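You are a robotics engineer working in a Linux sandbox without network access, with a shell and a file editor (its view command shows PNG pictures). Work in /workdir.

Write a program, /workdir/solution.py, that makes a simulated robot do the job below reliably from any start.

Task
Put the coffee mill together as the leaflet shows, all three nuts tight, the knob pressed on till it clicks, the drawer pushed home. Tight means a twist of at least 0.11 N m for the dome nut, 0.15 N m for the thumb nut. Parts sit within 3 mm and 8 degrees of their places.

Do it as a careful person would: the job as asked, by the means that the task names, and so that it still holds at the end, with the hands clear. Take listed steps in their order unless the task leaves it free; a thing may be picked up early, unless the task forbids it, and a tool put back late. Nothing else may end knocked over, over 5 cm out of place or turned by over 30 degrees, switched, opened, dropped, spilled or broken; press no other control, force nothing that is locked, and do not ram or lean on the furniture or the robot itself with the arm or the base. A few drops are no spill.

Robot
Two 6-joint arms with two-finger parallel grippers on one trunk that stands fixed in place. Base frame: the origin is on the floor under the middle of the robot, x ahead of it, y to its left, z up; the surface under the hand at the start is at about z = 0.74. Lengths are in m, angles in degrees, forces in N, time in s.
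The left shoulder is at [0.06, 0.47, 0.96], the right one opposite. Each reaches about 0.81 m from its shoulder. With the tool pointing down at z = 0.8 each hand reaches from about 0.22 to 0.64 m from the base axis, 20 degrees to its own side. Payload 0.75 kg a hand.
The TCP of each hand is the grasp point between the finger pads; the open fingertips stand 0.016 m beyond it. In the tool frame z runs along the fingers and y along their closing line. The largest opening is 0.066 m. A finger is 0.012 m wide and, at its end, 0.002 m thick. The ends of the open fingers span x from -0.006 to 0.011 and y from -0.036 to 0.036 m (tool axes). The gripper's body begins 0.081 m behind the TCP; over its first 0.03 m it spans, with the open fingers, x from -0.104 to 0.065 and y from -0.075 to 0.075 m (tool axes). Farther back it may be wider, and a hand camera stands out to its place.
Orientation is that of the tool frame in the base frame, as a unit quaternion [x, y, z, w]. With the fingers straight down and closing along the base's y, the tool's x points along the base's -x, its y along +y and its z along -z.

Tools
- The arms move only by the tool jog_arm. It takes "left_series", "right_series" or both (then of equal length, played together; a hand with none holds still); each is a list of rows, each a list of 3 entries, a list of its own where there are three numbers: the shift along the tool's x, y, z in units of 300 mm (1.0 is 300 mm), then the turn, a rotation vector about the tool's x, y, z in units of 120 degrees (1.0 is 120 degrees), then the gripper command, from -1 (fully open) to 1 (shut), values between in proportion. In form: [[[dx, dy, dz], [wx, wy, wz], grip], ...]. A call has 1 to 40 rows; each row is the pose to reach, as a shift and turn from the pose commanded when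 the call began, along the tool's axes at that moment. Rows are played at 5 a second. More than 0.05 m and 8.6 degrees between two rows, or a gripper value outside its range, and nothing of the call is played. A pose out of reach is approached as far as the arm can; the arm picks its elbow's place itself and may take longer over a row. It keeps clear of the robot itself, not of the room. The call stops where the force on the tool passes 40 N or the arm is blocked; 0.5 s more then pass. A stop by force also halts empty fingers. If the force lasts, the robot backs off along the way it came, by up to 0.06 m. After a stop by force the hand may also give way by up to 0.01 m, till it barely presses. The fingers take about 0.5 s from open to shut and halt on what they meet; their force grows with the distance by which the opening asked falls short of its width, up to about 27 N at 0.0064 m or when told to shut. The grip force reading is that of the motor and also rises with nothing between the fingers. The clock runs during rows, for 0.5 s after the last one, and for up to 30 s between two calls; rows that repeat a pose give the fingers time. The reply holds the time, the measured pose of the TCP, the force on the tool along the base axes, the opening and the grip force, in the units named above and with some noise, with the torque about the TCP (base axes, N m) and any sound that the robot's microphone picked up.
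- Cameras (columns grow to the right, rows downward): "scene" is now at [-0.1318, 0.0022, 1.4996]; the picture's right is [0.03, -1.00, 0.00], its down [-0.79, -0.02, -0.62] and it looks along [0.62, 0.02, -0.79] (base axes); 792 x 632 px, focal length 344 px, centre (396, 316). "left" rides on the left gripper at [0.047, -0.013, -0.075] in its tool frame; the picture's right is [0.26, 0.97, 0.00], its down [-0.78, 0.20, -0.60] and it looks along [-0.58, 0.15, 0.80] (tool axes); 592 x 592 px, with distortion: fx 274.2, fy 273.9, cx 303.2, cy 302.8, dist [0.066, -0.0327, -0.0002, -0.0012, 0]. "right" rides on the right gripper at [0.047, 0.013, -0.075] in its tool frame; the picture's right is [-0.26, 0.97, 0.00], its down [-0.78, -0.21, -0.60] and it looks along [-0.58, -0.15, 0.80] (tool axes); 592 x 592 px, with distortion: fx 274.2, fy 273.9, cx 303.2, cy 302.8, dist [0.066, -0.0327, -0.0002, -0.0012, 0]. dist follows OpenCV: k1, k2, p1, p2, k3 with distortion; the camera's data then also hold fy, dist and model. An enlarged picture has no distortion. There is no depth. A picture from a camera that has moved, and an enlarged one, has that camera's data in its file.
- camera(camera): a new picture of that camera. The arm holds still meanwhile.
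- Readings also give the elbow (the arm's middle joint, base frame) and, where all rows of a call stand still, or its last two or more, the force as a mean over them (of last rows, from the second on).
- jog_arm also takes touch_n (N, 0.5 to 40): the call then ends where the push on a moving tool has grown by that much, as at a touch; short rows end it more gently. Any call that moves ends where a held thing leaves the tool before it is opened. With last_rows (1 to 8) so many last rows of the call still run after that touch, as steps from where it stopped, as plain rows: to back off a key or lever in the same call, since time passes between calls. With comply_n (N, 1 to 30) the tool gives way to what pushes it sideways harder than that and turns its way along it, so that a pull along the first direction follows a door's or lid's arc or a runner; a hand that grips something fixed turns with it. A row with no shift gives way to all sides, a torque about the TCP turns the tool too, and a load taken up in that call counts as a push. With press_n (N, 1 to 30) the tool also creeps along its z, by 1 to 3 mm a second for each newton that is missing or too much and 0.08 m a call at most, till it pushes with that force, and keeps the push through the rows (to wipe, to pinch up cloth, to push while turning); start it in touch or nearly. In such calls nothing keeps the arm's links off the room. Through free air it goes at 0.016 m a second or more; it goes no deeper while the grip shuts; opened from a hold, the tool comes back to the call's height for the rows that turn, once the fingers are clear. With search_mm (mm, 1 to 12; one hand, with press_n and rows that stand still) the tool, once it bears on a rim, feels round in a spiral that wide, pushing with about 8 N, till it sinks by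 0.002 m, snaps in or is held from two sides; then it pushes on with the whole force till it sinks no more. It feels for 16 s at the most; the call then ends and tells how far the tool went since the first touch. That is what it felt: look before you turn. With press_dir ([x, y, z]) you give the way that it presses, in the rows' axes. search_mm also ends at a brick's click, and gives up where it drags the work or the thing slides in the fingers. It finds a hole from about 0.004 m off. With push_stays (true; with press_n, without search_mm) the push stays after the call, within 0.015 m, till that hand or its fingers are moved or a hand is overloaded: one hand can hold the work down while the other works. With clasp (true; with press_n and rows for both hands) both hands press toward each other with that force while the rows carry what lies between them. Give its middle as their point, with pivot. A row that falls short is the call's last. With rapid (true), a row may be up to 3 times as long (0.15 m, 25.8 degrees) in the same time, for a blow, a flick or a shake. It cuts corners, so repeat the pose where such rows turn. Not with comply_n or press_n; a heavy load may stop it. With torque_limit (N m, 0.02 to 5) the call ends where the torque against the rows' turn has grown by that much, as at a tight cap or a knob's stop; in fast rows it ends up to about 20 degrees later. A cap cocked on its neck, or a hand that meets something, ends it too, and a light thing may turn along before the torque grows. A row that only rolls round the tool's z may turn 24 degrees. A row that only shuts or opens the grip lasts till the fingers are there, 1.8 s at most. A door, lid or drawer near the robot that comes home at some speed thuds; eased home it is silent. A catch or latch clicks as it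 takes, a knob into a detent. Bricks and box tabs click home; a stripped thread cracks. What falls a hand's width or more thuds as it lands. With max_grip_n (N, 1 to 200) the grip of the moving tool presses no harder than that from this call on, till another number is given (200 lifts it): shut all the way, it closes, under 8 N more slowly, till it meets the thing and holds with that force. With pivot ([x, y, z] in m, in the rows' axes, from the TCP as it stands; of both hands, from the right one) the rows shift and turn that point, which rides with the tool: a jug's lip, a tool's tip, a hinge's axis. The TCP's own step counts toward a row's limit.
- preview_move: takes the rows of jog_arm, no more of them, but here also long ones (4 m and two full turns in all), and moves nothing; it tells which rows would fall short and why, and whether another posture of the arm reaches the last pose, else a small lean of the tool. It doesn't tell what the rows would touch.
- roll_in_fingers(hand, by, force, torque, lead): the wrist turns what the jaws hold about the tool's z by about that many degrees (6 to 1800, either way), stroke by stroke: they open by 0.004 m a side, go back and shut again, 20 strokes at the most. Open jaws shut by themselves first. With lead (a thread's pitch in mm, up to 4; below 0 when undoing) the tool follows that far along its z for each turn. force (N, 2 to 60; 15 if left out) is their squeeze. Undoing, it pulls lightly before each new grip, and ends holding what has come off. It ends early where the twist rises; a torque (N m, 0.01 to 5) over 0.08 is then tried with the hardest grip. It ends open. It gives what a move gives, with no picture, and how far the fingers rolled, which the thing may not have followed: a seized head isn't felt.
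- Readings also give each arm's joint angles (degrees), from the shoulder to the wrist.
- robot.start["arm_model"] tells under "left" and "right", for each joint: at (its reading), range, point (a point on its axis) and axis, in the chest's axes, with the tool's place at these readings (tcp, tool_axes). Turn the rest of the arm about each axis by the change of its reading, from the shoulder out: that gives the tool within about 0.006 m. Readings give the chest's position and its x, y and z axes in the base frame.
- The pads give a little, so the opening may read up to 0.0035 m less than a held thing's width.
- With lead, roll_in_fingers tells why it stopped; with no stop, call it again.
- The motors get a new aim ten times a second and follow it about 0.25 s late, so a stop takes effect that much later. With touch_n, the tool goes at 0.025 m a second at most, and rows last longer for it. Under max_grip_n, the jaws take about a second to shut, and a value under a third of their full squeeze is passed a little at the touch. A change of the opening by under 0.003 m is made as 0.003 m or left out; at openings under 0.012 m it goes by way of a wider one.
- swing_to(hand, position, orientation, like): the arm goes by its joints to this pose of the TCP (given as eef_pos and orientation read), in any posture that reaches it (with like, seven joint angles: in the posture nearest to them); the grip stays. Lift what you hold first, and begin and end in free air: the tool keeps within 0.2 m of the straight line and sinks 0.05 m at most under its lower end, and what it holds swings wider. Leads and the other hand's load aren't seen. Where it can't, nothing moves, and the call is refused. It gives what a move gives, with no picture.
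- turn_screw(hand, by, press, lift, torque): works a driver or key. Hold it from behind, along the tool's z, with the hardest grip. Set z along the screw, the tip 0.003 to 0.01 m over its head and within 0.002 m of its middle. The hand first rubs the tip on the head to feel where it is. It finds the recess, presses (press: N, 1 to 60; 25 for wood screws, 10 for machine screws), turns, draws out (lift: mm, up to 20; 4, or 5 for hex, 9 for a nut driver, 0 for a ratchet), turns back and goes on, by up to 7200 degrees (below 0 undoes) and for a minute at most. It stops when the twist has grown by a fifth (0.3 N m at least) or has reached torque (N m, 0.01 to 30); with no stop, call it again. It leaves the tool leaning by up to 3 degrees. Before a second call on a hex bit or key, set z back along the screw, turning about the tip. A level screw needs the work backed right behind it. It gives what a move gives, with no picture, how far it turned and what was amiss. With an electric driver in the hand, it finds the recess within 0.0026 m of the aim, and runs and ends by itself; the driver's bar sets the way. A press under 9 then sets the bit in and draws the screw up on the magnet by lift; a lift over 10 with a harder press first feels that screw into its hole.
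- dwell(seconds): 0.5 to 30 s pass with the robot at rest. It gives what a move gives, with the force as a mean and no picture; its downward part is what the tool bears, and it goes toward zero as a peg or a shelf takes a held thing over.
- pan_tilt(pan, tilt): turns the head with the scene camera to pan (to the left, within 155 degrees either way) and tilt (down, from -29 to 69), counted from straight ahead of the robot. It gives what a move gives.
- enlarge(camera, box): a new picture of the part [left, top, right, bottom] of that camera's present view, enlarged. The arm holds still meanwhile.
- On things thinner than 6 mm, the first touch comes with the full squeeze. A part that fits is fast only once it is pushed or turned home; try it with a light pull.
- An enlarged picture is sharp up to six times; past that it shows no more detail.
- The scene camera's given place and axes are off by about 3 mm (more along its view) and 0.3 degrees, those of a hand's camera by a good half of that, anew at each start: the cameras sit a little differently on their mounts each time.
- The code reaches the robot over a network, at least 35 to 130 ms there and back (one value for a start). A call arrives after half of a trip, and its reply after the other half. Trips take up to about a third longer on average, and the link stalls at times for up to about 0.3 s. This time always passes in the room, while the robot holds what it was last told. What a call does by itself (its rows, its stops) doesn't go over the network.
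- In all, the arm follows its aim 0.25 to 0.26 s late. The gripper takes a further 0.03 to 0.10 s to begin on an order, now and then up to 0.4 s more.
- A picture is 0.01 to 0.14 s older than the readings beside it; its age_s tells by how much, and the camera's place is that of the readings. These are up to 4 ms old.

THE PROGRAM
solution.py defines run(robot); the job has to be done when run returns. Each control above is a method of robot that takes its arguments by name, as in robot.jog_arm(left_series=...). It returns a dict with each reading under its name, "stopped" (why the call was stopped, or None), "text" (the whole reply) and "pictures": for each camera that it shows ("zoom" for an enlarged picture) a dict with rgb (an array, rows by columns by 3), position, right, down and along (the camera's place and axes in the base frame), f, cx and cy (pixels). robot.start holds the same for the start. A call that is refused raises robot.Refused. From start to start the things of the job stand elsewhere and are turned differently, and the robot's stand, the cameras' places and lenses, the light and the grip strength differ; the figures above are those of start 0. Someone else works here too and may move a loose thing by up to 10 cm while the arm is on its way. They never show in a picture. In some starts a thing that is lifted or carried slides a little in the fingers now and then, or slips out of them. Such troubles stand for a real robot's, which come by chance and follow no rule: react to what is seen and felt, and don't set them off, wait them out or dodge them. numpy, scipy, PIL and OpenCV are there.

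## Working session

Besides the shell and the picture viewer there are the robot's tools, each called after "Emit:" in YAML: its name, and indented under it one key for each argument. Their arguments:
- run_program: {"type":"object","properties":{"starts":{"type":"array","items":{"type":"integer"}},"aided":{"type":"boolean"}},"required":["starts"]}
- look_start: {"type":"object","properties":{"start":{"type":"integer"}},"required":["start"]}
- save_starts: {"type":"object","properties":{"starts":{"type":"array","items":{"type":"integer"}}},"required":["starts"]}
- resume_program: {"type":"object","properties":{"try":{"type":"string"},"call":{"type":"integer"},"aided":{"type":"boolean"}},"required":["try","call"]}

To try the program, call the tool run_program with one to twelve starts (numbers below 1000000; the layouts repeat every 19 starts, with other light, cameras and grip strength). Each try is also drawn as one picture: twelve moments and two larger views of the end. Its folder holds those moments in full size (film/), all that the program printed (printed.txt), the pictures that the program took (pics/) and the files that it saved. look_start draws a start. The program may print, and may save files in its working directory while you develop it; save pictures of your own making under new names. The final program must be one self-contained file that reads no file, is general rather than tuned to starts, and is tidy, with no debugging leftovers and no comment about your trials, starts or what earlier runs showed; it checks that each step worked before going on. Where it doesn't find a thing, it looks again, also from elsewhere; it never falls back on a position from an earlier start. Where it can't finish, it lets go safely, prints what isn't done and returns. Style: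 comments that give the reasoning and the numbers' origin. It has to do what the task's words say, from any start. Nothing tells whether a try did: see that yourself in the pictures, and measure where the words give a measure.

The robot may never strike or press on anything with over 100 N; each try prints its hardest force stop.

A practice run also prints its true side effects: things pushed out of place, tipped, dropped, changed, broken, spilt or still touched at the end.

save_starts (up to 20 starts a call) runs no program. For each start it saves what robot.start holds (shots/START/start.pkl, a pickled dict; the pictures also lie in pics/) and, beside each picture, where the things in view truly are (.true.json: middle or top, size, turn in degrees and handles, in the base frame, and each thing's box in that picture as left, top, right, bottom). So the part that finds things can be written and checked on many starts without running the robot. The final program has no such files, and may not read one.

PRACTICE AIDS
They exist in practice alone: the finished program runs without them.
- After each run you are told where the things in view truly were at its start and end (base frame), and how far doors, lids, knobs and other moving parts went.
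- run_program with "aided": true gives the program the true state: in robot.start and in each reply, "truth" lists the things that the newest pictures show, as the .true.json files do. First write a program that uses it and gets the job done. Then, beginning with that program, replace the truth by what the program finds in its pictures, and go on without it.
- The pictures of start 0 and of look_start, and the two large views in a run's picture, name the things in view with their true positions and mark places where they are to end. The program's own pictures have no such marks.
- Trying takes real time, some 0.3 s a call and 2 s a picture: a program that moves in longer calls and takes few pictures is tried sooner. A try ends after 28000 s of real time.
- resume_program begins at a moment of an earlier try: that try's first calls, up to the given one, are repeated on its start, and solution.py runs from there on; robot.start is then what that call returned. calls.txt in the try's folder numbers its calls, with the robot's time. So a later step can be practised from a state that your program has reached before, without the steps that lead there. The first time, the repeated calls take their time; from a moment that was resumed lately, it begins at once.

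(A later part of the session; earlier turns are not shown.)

```bash
cd /workdir; cat src/f_bench.py src/h_hands.py
```

```text
# ---------------------------------------------------------------- what the robot knows

class Thing:
    """A thing on the table, in a hand or in the mill. local is its pose in its parent's frame."""

    def __init__(self, kind, local=None):
        self.kind, self.local, self.parent = kind, local, None

    @property
    def pose(self):
        return self.local if self.parent is None else self.parent.pose @ self.local

    @property
    def piece(self):
        return self.kind.shape, self.pose

    @property
    def corners(self):
        return carry(self.pose, self.kind.shape.corners)

    def attach(self, parent):
        self.local = self.pose if parent is None else inv(parent.pose) @ self.pose
        self.parent = parent

    def rides_on(self, other):
        return self is other or self.parent is other or isinstance(self.parent, Thing) and self.parent.rides_on(other)


class Doubt:
    """How far a thing may be from where it is believed: shifts in mm and turns in degrees about
    the pivot, all in its parent's frame."""

    def __init__(self, thing, shifts, turns, pivot=None):
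        self.thing, self.pivot = thing, pivot
        six = np.r_[np.ones(3) * shifts * MM, np.ones(3) * turns * DEG]
        self.axes, self.spread = np.eye(6)[six > 0], six[six > 0]

    def local(self, x):
        return nudged(self.thing.local, x @ self.axes, self.pivot)


class Bench:
    """The things and the arms: measures them, and moves the arms clear of them."""

    # The robot's own platform overhangs the table, and a wall stands close on its right.
    PLATFORM_X, PLATFORM_Z, WALL_Y = 0.185, 0.83, -0.6

    def __init__(self, robot):
        self.robot = robot
        self.arms = [Arm(robot, side) for side in ("left", "right")]
        self.things = []
        self.scene_error = np.eye(4)  # takes the scene camera's places to the hands'
        self.facing = 0.0  # the evidence that the drawer's opening is on the side where it is believed to be

    def the(self, kind):
        return next(thing for thing in self.things if thing.kind is kind)

    def tell(self, reply):
        for arm in self.arms:
            arm.note(reply)

    @property
    def placed(self):
        return [thing for thing in self.things if thing.local is not None]

    def other(self, arm):
        return self.arms[arm is self.arms[0]]

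    # -------- measuring

    def snap(self, arm, points=None):
        """A picture by the hand camera, enlarged round the points if there are any."""
        if points is None:
            picture = Picture(self.robot.camera(camera=arm.side)["pictures"][arm.side])
        else:
            pixels = arm.lens.pixels(carry(inv(arm.pose @ arm.mount), points))
            # Enlarging by more than six shows no more detail.
            size = int(np.clip(np.ptp(pixels, axis=0).max() + 16, arm.lens.size[0] / 6, arm.lens.size[0]))
            corner = np.clip((pixels.min(0) + pixels.max(0) - size) / 2, 0, arm.lens.size - size).astype(int)
            box = [*corner.tolist(), *(corner + size).tolist()]
            picture = Picture(self.robot.enlarge(camera=arm.side, box=box)["pictures"]["zoom"])
        arm.settle(picture.given @ inv(arm.given_mount))
        other = self.other(arm)
        picture.pose, picture.fingers = arm.pose @ arm.mount, arm.pieces(arm.pose, arm.gap)[:2] + other.pieces(other.pose, other.gap)
        return picture

    def measure(self, pictures, doubts):
        """Fit the doubted things, with all that rides on them, to the pictures. Tells for each of them
        what share of its edges was found."""
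        ends = np.cumsum([len(doubt.spread) for doubt in doubts])
        slots = {doubt.thing: (doubt, slice(end - len(doubt.spread), end)) for doubt, end in zip(doubts, ends)}
        spread = np.concatenate([doubt.spread for doubt in doubts])

        def where(thing, x):
            local = slots[thing][0].local(x[slots[thing][1]]) if thing in slots else thing.local
            return local if thing.parent is None else where(thing.parent, x) @ local

        sights = {thing: [] for thing in self.placed if any(thing.rides_on(root) for root in slots)}
        for picture in pictures:
            back = inv(picture.pose)
            places = {thing: lambda x, thing=thing, back=back: back @ where(thing, x) for thing in self.placed}
            hands = [(shape, lambda x, at=back @ at: at, 0.3 * MM) for shape, at in picture.fingers]
            for thing, own in sights.items():
                screens = [(t.kind.shape, place, 0.4 * MM) for t, place in places.items() if t is not thing]
                view = picture.coarse(thing.pose[:3, 3], thing.kind.shape.rough)
                own.append(Sight(view, thing.kind.shape, places[thing], screens + hands))
        x = np.zeros(len(spread))
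        for root, (_, slot) in slots.items():
            riders = [sight for thing, own in sights.items() if thing.rides_on(root) for sight in own]
            x = search(riders, x, np.diag(spread)[slot])
        x, _ = refine(sum(sights.values(), []), x, spread)
        self.fitted(pictures, sights, x, slots)  # dev
        for thing, (doubt, slot) in slots.items():
            thing.local = doubt.local(x[slot])
        found = {thing: np.average([s.support for s in own], weights=[len(s.points) + 1e-6 for s in own])
                 for thing, own in sights.items()}
        if found.get(self.the(CASE), 0) > 0.6:
            self.see_opening(pictures[0])
        return found

    def sight(self, picture, shape, at, but=(), solid=True):
        """The edges that a shape at a pose would show past the hands and all things but some."""
        back = inv(picture.pose)
        screens = [(other, lambda x, there=back @ there: there, -0.5 * MM) for other, there in self.obstacles(*but) + picture.fingers]
        sight = Sight(picture, shape, lambda x: back @ at, screens, solid)
        sight.sample(NONE)
        return sight

    def hidden(self, picture, shape, at):
        bare = Sight(picture, shape, lambda x: inv(picture.pose) @ at)
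        bare.sample(NONE)
        return len(self.sight(picture, shape, at).points) < 0.7 * len(bare.points) + 1

    def see_opening(self, picture):
        """The case's two long walls differ only by the opening. Weigh what the picture shows of them."""
        for sign, turn in ((1, 0), (-1, np.pi)):
            sight = self.sight(picture, OPENING, self.the(CASE).pose @ spin(z=turn), solid=False)
            self.facing += sign * len(sight.points) * (sight.likeness(NONE, 2)[0] - 0.35)
            if len(sight.points): print('  opening', sign, len(sight.points), sight.likeness(NONE, 2)[0].round(2), round(self.facing))  # dev

    def face_case(self):
        """Turn the case's frame about if the opening has shown up on the other side."""
        case = self.the(CASE)
        if self.facing < 0:
            self.facing, case.local = -self.facing, case.local @ spin(z=np.pi)
            for thing in self.things:
                if thing.parent is case:
                    thing.local = spin(z=np.pi) @ thing.local

    def evidence(self, picture, shape, places, but):
        """How much a picture speaks for a shape at each of the poses; 0 where it would be hidden."""
        sights = [self.sight(picture, shape, at, [but]) for at in places]
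        moves = np.array(list(product((-3, 0, 3), repeat=2)))
        return np.array([len(sight.points) * (sight.likeness(NONE, 2, moves).max() - 0.3) for sight in sights])

    # -------- keeping clear

    def obstacles(self, *but):
        return [thing.piece for thing in self.placed if not any(thing.rides_on(other) for other in but)]

    def clearance(self, arm, q, gap, obstacles, enough):
        """Room round an arm with its load: to the table, and to everything else."""
        pieces = arm.body(q, gap)
        pieces += [(thing.kind.shape, arm.links.forward(q) @ thing.local) for thing in self.things if thing.parent is arm]
        x, y, z = np.vstack([carry(at, shape.corners) for shape, at in pieces]).T
        room = min(np.maximum(x - self.PLATFORM_X, z - self.PLATFORM_Z).min(), y.min() - self.WALL_Y, enough)
        return z.min() - TABLE, gap_between(pieces, obstacles, room)

    def travel(self, arm, tool, alone=True):
        """Take an arm to a tool pose by its joints, raised as far as it takes to pass over everything.
        It always ends by lowering, which leaves the shoulder ready for a descent."""
        other = self.other(arm)
        if alone:
            self.park(other)
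        first, last = arm.posture, arm.reach(tool)
        obstacles = self.obstacles(arm) + other.body(other.posture, other.gap)

        def room(q):
            return min(self.clearance(arm, q, max(arm.gap, arm.opening), obstacles, 0.03))

        def leg(a, b, wanted):
            """The postures between a and b, 3 degrees apart in the main joints, if they all have that room."""
            path = np.linspace(a, b, int(np.abs((b - a) * [1, 1, 1, 0.5, 0.5, 0.25]).max() / DEG / 3) + 2)
            return list(path) if all(room(q) > wanted for q in path[1:]) else None

        def lifts(q, wanted, least):
            """Ways up from a posture: straight where the arm reaches that, and by the shoulder alone."""
            tops = [(rise, top) for rise in (0, 0.03, 0.07, 0.12, 0.18)[least:] for top in (
                arm.links.inverse(shift(z=rise) @ arm.links.forward(q)), q + arm.SHOULDER * rise / 0.42)[:1 + (rise > 0)]]
            ways = [(rise, leg(q, top, wanted)) for rise, top in tops if arm.links.margin(top - arm.zero) > 0 or not rise]
            return [(rise, way) for rise, way in ways if way]

        # On the way across, the arm may be up to 20 mm off its path.
        ends = room(first) - 0.004, room(last) - 0.004
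        for wanted in (0.025, 0.012, min(0.006, *ends)):
            ways = product(lifts(first, min(wanted, ends[0]), 0), lifts(last, min(wanted, ends[1]), 1))
            for (_, up), (_, down) in sorted(ways, key=lambda way: (way[0][0] + way[1][0]) * (1 if wanted > 0.01 else -1)):
                across = leg(up[-1], down[-1], wanted)
                if across:
                    return arm.follow(up[1:] + across[1:-1] + down[::-1])
        raise Trouble(f"no free way for the {arm.side} arm")

    def retreat(self, arm, least=0.02):
        """Go straight up till the hand and its load are well clear of everything."""
        obstacles = self.obstacles(arm)
        for height in np.arange(least, 0.17, 0.01):
            q = arm.links.inverse(shift(z=height) @ arm.pose)
            if np.isnan(q).any() or min(self.clearance(arm, q, arm.OPEN, obstacles, 0.02)) >= 0.02:
                break
        arm.rise(height)

    @staticmethod
    def withdraw(arm):
        """Draw the fingers back along their length."""
        arm.line(arm.pose @ shift(z=-0.05), 0.06)

    @staticmethod
    def parking(arm):
        """High up beside the work, where the hand hides nothing from the scene camera."""
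        return standing(0.4, 0.43 * np.sign(arm.links.shoulder[1]), TABLE + 0.31) @ spin(y=np.pi)

    def parked(self, arm):
        return norm(offset(arm.pose, self.parking(arm)) * [1, 1, 1, 0.1, 0.1, 0.1]) < 0.05

    def park(self, arm):
        if not self.parked(arm):
            self.travel(arm, self.parking(arm), alone=False)

    def viewpoint(self, arm, point, distance, turn=0.0, tilt=20 * DEG):
        """A tool pose that points at point from a distance, or a little more if there is no room, with
        its azimuth about turn off the line from the shoulder and about that tilt. None if there is none."""
        way = point - arm.links.shoulder
        wishes = sorted(product(np.arange(-90, 91, 15) * DEG, np.arange(-20, 61, 10) * DEG),
                        key=lambda w: 0.5 * (w[0] - turn) ** 2 + (w[1] - tilt) ** 2)
        obstacles = self.obstacles(arm)
        for more, (azimuth, lean) in product((0, 0.03, 0.06), wishes):
            tool = standing(*point, np.arctan2(way[1], way[0]) + azimuth) @ spin(y=np.pi - lean) @ shift(z=-distance - more)
            if arm.strain(tool) < 2.5 and min(self.clearance(arm, arm.reach(tool), arm.OPEN, obstacles, 0.04)) > 0.03:
                return tool
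        return None

    # -------- calibration

    def calibrate(self):
        """The joints read up to a few degrees wrong, by the same amount throughout. Each hand looks at
        the case from three sides; the offsets are those that make all views agree that it stands
        level on the table, near where the scene camera saw it."""
        case = self.the(CASE)
        seen, views = case.local, []
        for arm in self.arms:
            count = 0
            for turn, tilt in ((0, 25), (45, 15), (-45, 30), (0, 10), (20, 40)):
                tool = self.viewpoint(arm, carry(case.local, [0, 0, 0.08]), 0.15, turn * DEG, tilt * DEG)
                if count == 3 or tool is None:
                    break
                self.travel(arm, tool)
                picture, before = self.snap(arm), case.local
                wrist = carry(arm.pose, [0, 0, -arm.links.hand])
                doubt = Doubt(case, 4, 1.0, carry(before, [0, 0, 0.08])) if count else Doubt(case, 6, 3, wrist)
                support = self.measure([picture], [doubt])[case]
                found, case.local = inv(arm.pose) @ case.local, before
                if support > 0.6:
                    count += 1
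                    views.append((arm, arm.read, arm.joints, found))
                    case.local = self.solve_offsets(views, seen)
            if count < 2:
                raise Trouble(f"the {arm.side} camera does not make out the case")
        self.scene_error = shift(*offset(seen, case.local)[:2])
        for thing in self.placed:
            if thing is not case:
                thing.local = self.scene_error @ thing.local

    def solve_offsets(self, views, seen):
        def case_at(x):
            return nudged(seen, np.r_[x[12:14], 0, 0, 0, x[14]])

        def errors(x):
            zeros = dict(zip(self.arms, x[:12].reshape(2, 6)))
            misses = [offset(case_at(x), arm.corrected(read, joints, zeros[arm]) @ found)
                      for arm, read, joints, found in views]
            # A view is good to about 1 mm and 0.35 degrees.
            return np.r_[x / spread, np.ravel(np.array(misses) / ([MM] * 3 + [0.35 * DEG] * 3))]

        spread = np.r_[np.tile([0.5, 0.5, 0.5, 3, 3, 3], 2) * DEG, 7 * MM, 7 * MM, DEG]
        result = least_squares(errors, np.zeros(15), x_scale=spread, loss="soft_l1", f_scale=2)
        print('calib', (result.x[:12] / DEG).round(2), (result.x[12:14] / MM).round(1), result.fun[15:].reshape(-1, 6)[-1].round(1))  # dev
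        for arm, zero in zip(self.arms, result.x[:12].reshape(2, 6)):
            arm.zero = zero
            arm.settle(arm.read)
        return case_at(result.x)


# ---------------------------------------------------------------- picking and putting

HOVER = 0.045  # a descent this long lets the arm settle on its line, and the camera sees past the part
# Where a thing is to go: to any of the goals, by a descent from height. The hand also has to be free
# with the thing moved as in "also", and of the pieces in "shun". grips and arms narrow the choice.
Target = namedtuple("Target", "goals height also grips arms shun", defaults=(HOVER, (), None, None, ()))
Plan = namedtuple("Plan", "arm grip goal cost")


class Hands:
    """Chooses how to hold a thing, picks it up and puts it down."""

    def __init__(self, bench, survey):
        self.bench, self.survey = bench, survey

    @staticmethod
    def effort(arm, tools, height):
        """Strain at the tool poses and above them, and a charge for tilting the hand."""
        strain = np.maximum(arm.strain(tools), arm.strain(shift(z=height) @ tools))
        lowest = (tools[..., 2, :3] @ HAND.corners.T).min(-1) + tools[..., 2, 3]
        return np.where(lowest > TABLE, strain + ((np.pi - lean_of(tools)) / (40 * DEG)) ** 2, np.inf)

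    def room(self, arm, tool, width, height, obstacles, least=1.5 * MM):
        """The wider of two openings with which the hand can come down on a tool pose, else None."""
        for spare in (16 * MM, 8 * MM)[width == CASE.grips[0].width:]:
            gap = min(width + spare, arm.OPEN)
            rooms = (self.bench.clearance(arm, arm.links.inverse(shift(z=z) @ tool), gap, obstacles, 0.01)
                     for z in np.r_[0, 0.008, np.arange(0.02, height, 0.02), height])
            if all(table > least - MM and rest > least for table, rest in rooms):
                return gap
        return None

    def plan(self, thing, start, target, limit=np.inf, alone=False):
        """The easiest way to take a thing from start to a target in one grip, or None. With start None
        the thing is held already. With alone, the other things do not count."""
        kind, goals, arms = thing.kind, np.array(target.goals), target.arms or self.bench.arms
        options = target.grips or kind.grips_at(start)
        tools, moves = np.array([grip.tool for grip in options]), [np.eye(4), *target.also]
        costs = np.array([np.mean([self.effort(arm, goals[:, None] @ move @ tools, target.height) for move in moves], 0)
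                          + (0 if start is None else self.effort(arm, start @ tools, HOVER)) for arm in arms])
        others, known = [] if alone else self.bench.obstacles(thing, *self.bench.arms), {}

        def free(arm, place, grip, height, shun=()):
            tool = place @ grip.tool
            key = (arm, *tool.round(4).flat)
            if key not in known:
                itself = [] if start is None else [(kind.shape, place)]
                known[key] = self.room(arm, tool, grip.width, height, [*others, *itself, *shun]) is not None
            return known[key]

        for index in np.argsort(costs, axis=None)[:np.count_nonzero(costs < limit)]:
            a, n, g = np.unravel_index(index, costs.shape)
            arm, grip = arms[a], options[g]
            if (start is None or free(arm, start, grip, HOVER)) and all(
                    free(arm, goals[n] @ move, grip, target.height, target.shun) for move in moves):
                return Plan(arm, grip, goals[n], costs[a, n, g])
        return None

    # -------- taking and letting go

    def close_look(self, arm, thing, shifts):
        """Measure a loose thing in this arm's own frame."""
        if thing.kind is CASE:
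            doubt, picture = Doubt(thing, shifts * 0.8, (0.6, 0.6, 1.5)), self.bench.snap(arm)
        else:
            margin = np.array(list(product((-1, 1), (-1, 1), (0,)))) * 2 * shifts * MM
            picture = self.bench.snap(arm, (thing.corners[:, None] + margin).reshape(-1, 3))
            turning = thing.kind.period or not upright(thing.pose)
            doubt = Doubt(thing, (shifts, shifts, 1.5), (0.5, 0.5, shifts if turning else 0), thing.corners.mean(0))
        before = thing.local
        if self.bench.measure([picture], [doubt])[thing] < 0.5:
            thing.local = before
            self.survey.refuted.append((thing.kind, before))
            raise Trouble(f"the {thing.kind.name} is not where it was seen")

    def pick(self, thing, plan):
        """Close the jaws on a thing. It is looked at again on the way down, as it may have been moved."""
        arm, grip = plan.arm, plan.grip
        arm.opening = arm.OPEN
        for _ in range(3):
            aimed = thing.pose @ grip.tool
            self.bench.travel(arm, shift(z=HOVER) @ aimed)
            self.close_look(arm, thing, 5)
            change = offset(aimed, thing.pose @ grip.tool)
            if norm(change[:2]) < 8 * MM and norm(change[3:]) < 10 * DEG:
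                break
        arm.reach(thing.pose @ grip.tool)
        opening = self.room(arm, thing.pose @ grip.tool, grip.width, HOVER, self.bench.obstacles(), least=-2 * MM)
        if opening is None:
            raise Trouble(f"there is no room for the fingers round the {thing.kind.name}")
        arm.opening = opening
        arm.creep(shift(z=18 * MM) @ thing.pose @ grip.tool, fine=0, pace=4 * MM)
        self.close_look(arm, thing, 2)
        tool = thing.pose @ grip.tool
        if arm.creep(tool, fine=np.inf, pace=3 * MM) > 3 * MM:
            raise Trouble(f"the fingers met something above the {thing.kind.name}")
        print('pick', thing.kind.name, arm.side, 'miss', ((inv(tool) @ arm.pose)[:3, 3] / MM).round(1), (rotvec(inv(tool) @ arm.pose) / DEG).round(1))  # dev
        arm.set_opening(0.0)
        print('gap', arm.gap, grip.width)  # dev
        # The pads give, so the opening reads up to 3.5 mm less than the width.
        if not -5 * MM < arm.gap - grip.width < 2.5 * MM:
            raise Trouble(f"the jaws missed the {thing.kind.name}")
        thing.attach(arm)
        if thing.kind is not CASE:
            # The jaws have drawn the part into their middle.
            thing.local = shift(y=-carry(thing.local @ grip.tool, PAD)[1]) @ thing.local

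    def lift(self, thing, plan):
        self.pick(thing, plan)
        self.bench.retreat(plan.arm, HOVER)
        if not self.see_held(thing):
            raise Trouble(f"the {thing.kind.name} has slipped in the fingers")

    @staticmethod
    def held_doubt(thing, scale=1.0):
        """A held thing can slide along the pads and swing about the closing line."""
        return Doubt(thing, np.array([2, 0.5, 2]) * scale, np.array([1.5, 4, 4 if thing.kind.period else 1]) * scale, PAD)

    def see_held(self, thing):
        """Measure how a thing sits in the fingers. Tells whether it could be made out."""
        arm, before = thing.parent, thing.local
        if arm.gap < 3 * MM:
            raise Trouble(f"the {thing.kind.name} has slipped out of the fingers")
        picture, tries = self.bench.snap(arm, thing.corners), []
        for scale in (1, 3):
            thing.local = before
            tries.append((self.bench.measure([picture], [self.held_doubt(thing, scale)])[thing], thing.local))
            if tries[-1][0] > 0.7:
                break
        support, local = max(tries, key=lambda fit: fit[0])
        thing.local = local if support > 0.4 else before
        return support > 0.4

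    def let_go(self, arm, *but):
        """Open as wide as there is room for, because the arm swings by 4 mm as it starts upward."""
        others = self.bench.obstacles(*but)
        arm.set_opening(arm.gap + next((spare for spare in (24 * MM, 16 * MM) if self.bench.clearance(
            arm, arm.posture, arm.gap + spare, others, 0.01)[1] > 3 * MM), 10 * MM))
        self.bench.retreat(arm, HOVER)
        arm.opening = arm.OPEN

    def release(self, thing, parent=None):
        arm = thing.parent
        arm.hold()
        thing.attach(parent)
        self.let_go(arm, thing)

    # -------- moving things about the table

    def free_spots(self, thing, rest, keep_out=()):
        """For each free place on the table, the poses that a thing can have there in that rest.
        Places near to it, to the mill and to the robot come first."""
        shape = thing.kind.shape
        rest = shift(*-carry(rest, shape.middle)[:2], TABLE) @ rest
        turned = np.array(twins(np.eye(4), 0)) @ rest
        outlines = np.array([carry(spot, shape.skin[::3])[:, :2] for spot in turned])
        others = self.bench.obstacles(thing) + list(keep_out)
        taken = KDTree(np.vstack([carry(at, other.skin)[:, :2] for other, at in others]))
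        ends = thing.pose[:2, 3], self.bench.the(CASE).pose[:2, 3]
        places = product(np.arange(0.26, 0.6, 0.03), np.arange(-0.45, 0.46, 0.03))
        for x, y in sorted(places, key=lambda p: norm(p - ends[0]) + norm(p - ends[1]) + 2 * abs(p[0] - 0.33)):
            free = self.survey.on_table(outlines + (x, y), 0.025).all(1)
            free &= np.isinf(taken.query(outlines + (x, y), distance_upper_bound=0.03)[0]).all(1)
            spots = list(shift(x, y) @ turned[free])
            if spots and gap_between([(shape, spots[0])], others, 0.02) >= 0.02:
                yield spots

    @staticmethod
    def rest_of(thing):
        return min(thing.kind.rests, key=lambda rest: abs(lean_of(rest) - lean_of(thing.pose)))

    def set_down(self, thing, goal):
        """Lower a held thing till the table bears it, and let go."""
        arm = thing.parent
        self.bench.travel(arm, shift(z=HOVER) @ goal @ inv(thing.local))
        self.see_held(thing)
        left = arm.creep(shift(z=-3 * MM) @ goal @ inv(thing.local), thing.local[:3, 3], fine=10 * MM, pace=2.5 * MM)
        print('down', left / MM)  # dev
        self.release(thing)
        thing.local = goal

    def set_aside(self, thing, keep_out=(), shun=()):
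        """Take a loose or held thing to a free spot, off the pieces in keep_out, where the hand has
        room even with the pieces in shun."""
        arm = thing.parent
        for limit in (6, np.inf):
            if arm is None:
                for spots in self.free_spots(thing, self.rest_of(thing), keep_out):
                    plan = self.plan(thing, thing.pose, Target(spots, shun=shun), limit)
                    if plan is not None:
                        self.lift(thing, plan)
                        return self.set_down(thing, plan.goal)
            else:
                for rest in thing.kind.rests:
                    for spots in self.free_spots(thing, rest):
                        # If it has slid, the fingertips may touch the table a little before it does.
                        spots = shift(z=4 * MM) @ np.array(spots)
                        plan = self.plan(thing, None, Target(spots, grips=[Grip(inv(thing.local), arm.gap)], arms=[arm]), limit)
                        if plan is not None:
                            return self.set_down(thing, plan.goal)
        raise Trouble(f"there is no free spot for the {thing.kind.name}")

    def fetch(self, thing, target):
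        """Lift a thing with a grip that suits the target. While there is none, it is first set down
        where another grip or the other hand can take it."""
        if thing.local is None:
            raise Trouble(f"the {thing.kind.name} is not to be seen")
        for _ in range(4):
            plan = self.plan(thing, thing.pose, target)
            # Setting down and picking up again is reckoned as an effort of 2.
            step = self.relay(thing, target, plan.cost - 2 if plan else np.inf) if plan is None or plan.cost > 4.5 else None
            if step is None and plan is None:
                break
            if step is None:
                print('plan', thing.kind.name, plan.arm.side, round(plan.cost, 2), 'tilt', round(180 - lean_of(thing.pose @ plan.grip.tool) / DEG), round(180 - lean_of(plan.grip.tool) / DEG))  # dev
                self.lift(thing, plan)
                return plan
            print('relay', thing.kind.name, step.arm.side, step.goal[:3, 3] / MM, round(lean_of(step.goal) / DEG), round(step.cost, 1))  # dev
            self.lift(thing, step)
            self.set_down(thing, step.goal)
        raise Trouble(f"no hand can take the {thing.kind.name} to its place")

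    def estimator(self, thing, target):
        """A function that tells for many poses at once the least effort between each and the target.
        Whether the hand has room is checked at the target only."""
        plans = [self.plan(thing, None, target._replace(grips=[grip], arms=[arm]), 10)
                 for arm, grip in product(self.bench.arms, target.grips)]
        return lambda poses: np.min([np.full(len(poses), np.inf)] + [
            plan.cost + self.effort(plan.arm, poses @ plan.grip.tool, HOVER) for plan in plans if plan], 0)

    def relay(self, thing, target, limit):
        """A plan to the spot by way of which the target is reached with the least effort, if that is under
        limit. Where there is no such spot, the thing is taken to where it is easy to handle."""
        kind, choices = thing.kind, []
        if lean_of(thing.pose) > 150 * DEG:
            # A thing on its head is tipped onto its side, about the line that suits a hand best.
            thing.local = min(twins(thing.pose, kind.period), key=lambda p: min(
                self.effort(arm, p @ spin(y=40 * DEG), HOVER) for arm in self.bench.arms))
        there = self.estimator(thing, Target([thing.pose], grips=kind.grips_at(thing.pose)))
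        for rest in kind.rests[:2 - upright(thing.pose)]:
            spots = np.array(sum(self.free_spots(thing, rest), []))
            onward = self.estimator(thing, target._replace(grips=target.grips or kind.grips_at(rest)))(spots)
            handy = np.linalg.norm(np.abs(spots[:, :2, 3]) - (0.35, 0.25), axis=1)
            choices += zip(there(spots), onward, handy, spots)
        best = None
        for first, second, _, spot in sorted(choices, key=lambda choice: choice[0] + choice[1])[:600:3]:
            if first + second >= limit:
                break
            plan = self.plan(thing, thing.pose, Target([spot]), limit - second)
            onward = plan and self.plan(thing, spot, target, limit - plan.cost)
            if onward:
                best, limit = plan, plan.cost + onward.cost - 0.5
        if limit == np.inf:
            spots = [choice[3] for choice in sorted(choices, key=lambda choice: choice[0] + 30 * choice[2])[:100]]
            return self.plan(thing, thing.pose, Target(spots))
        return best
```

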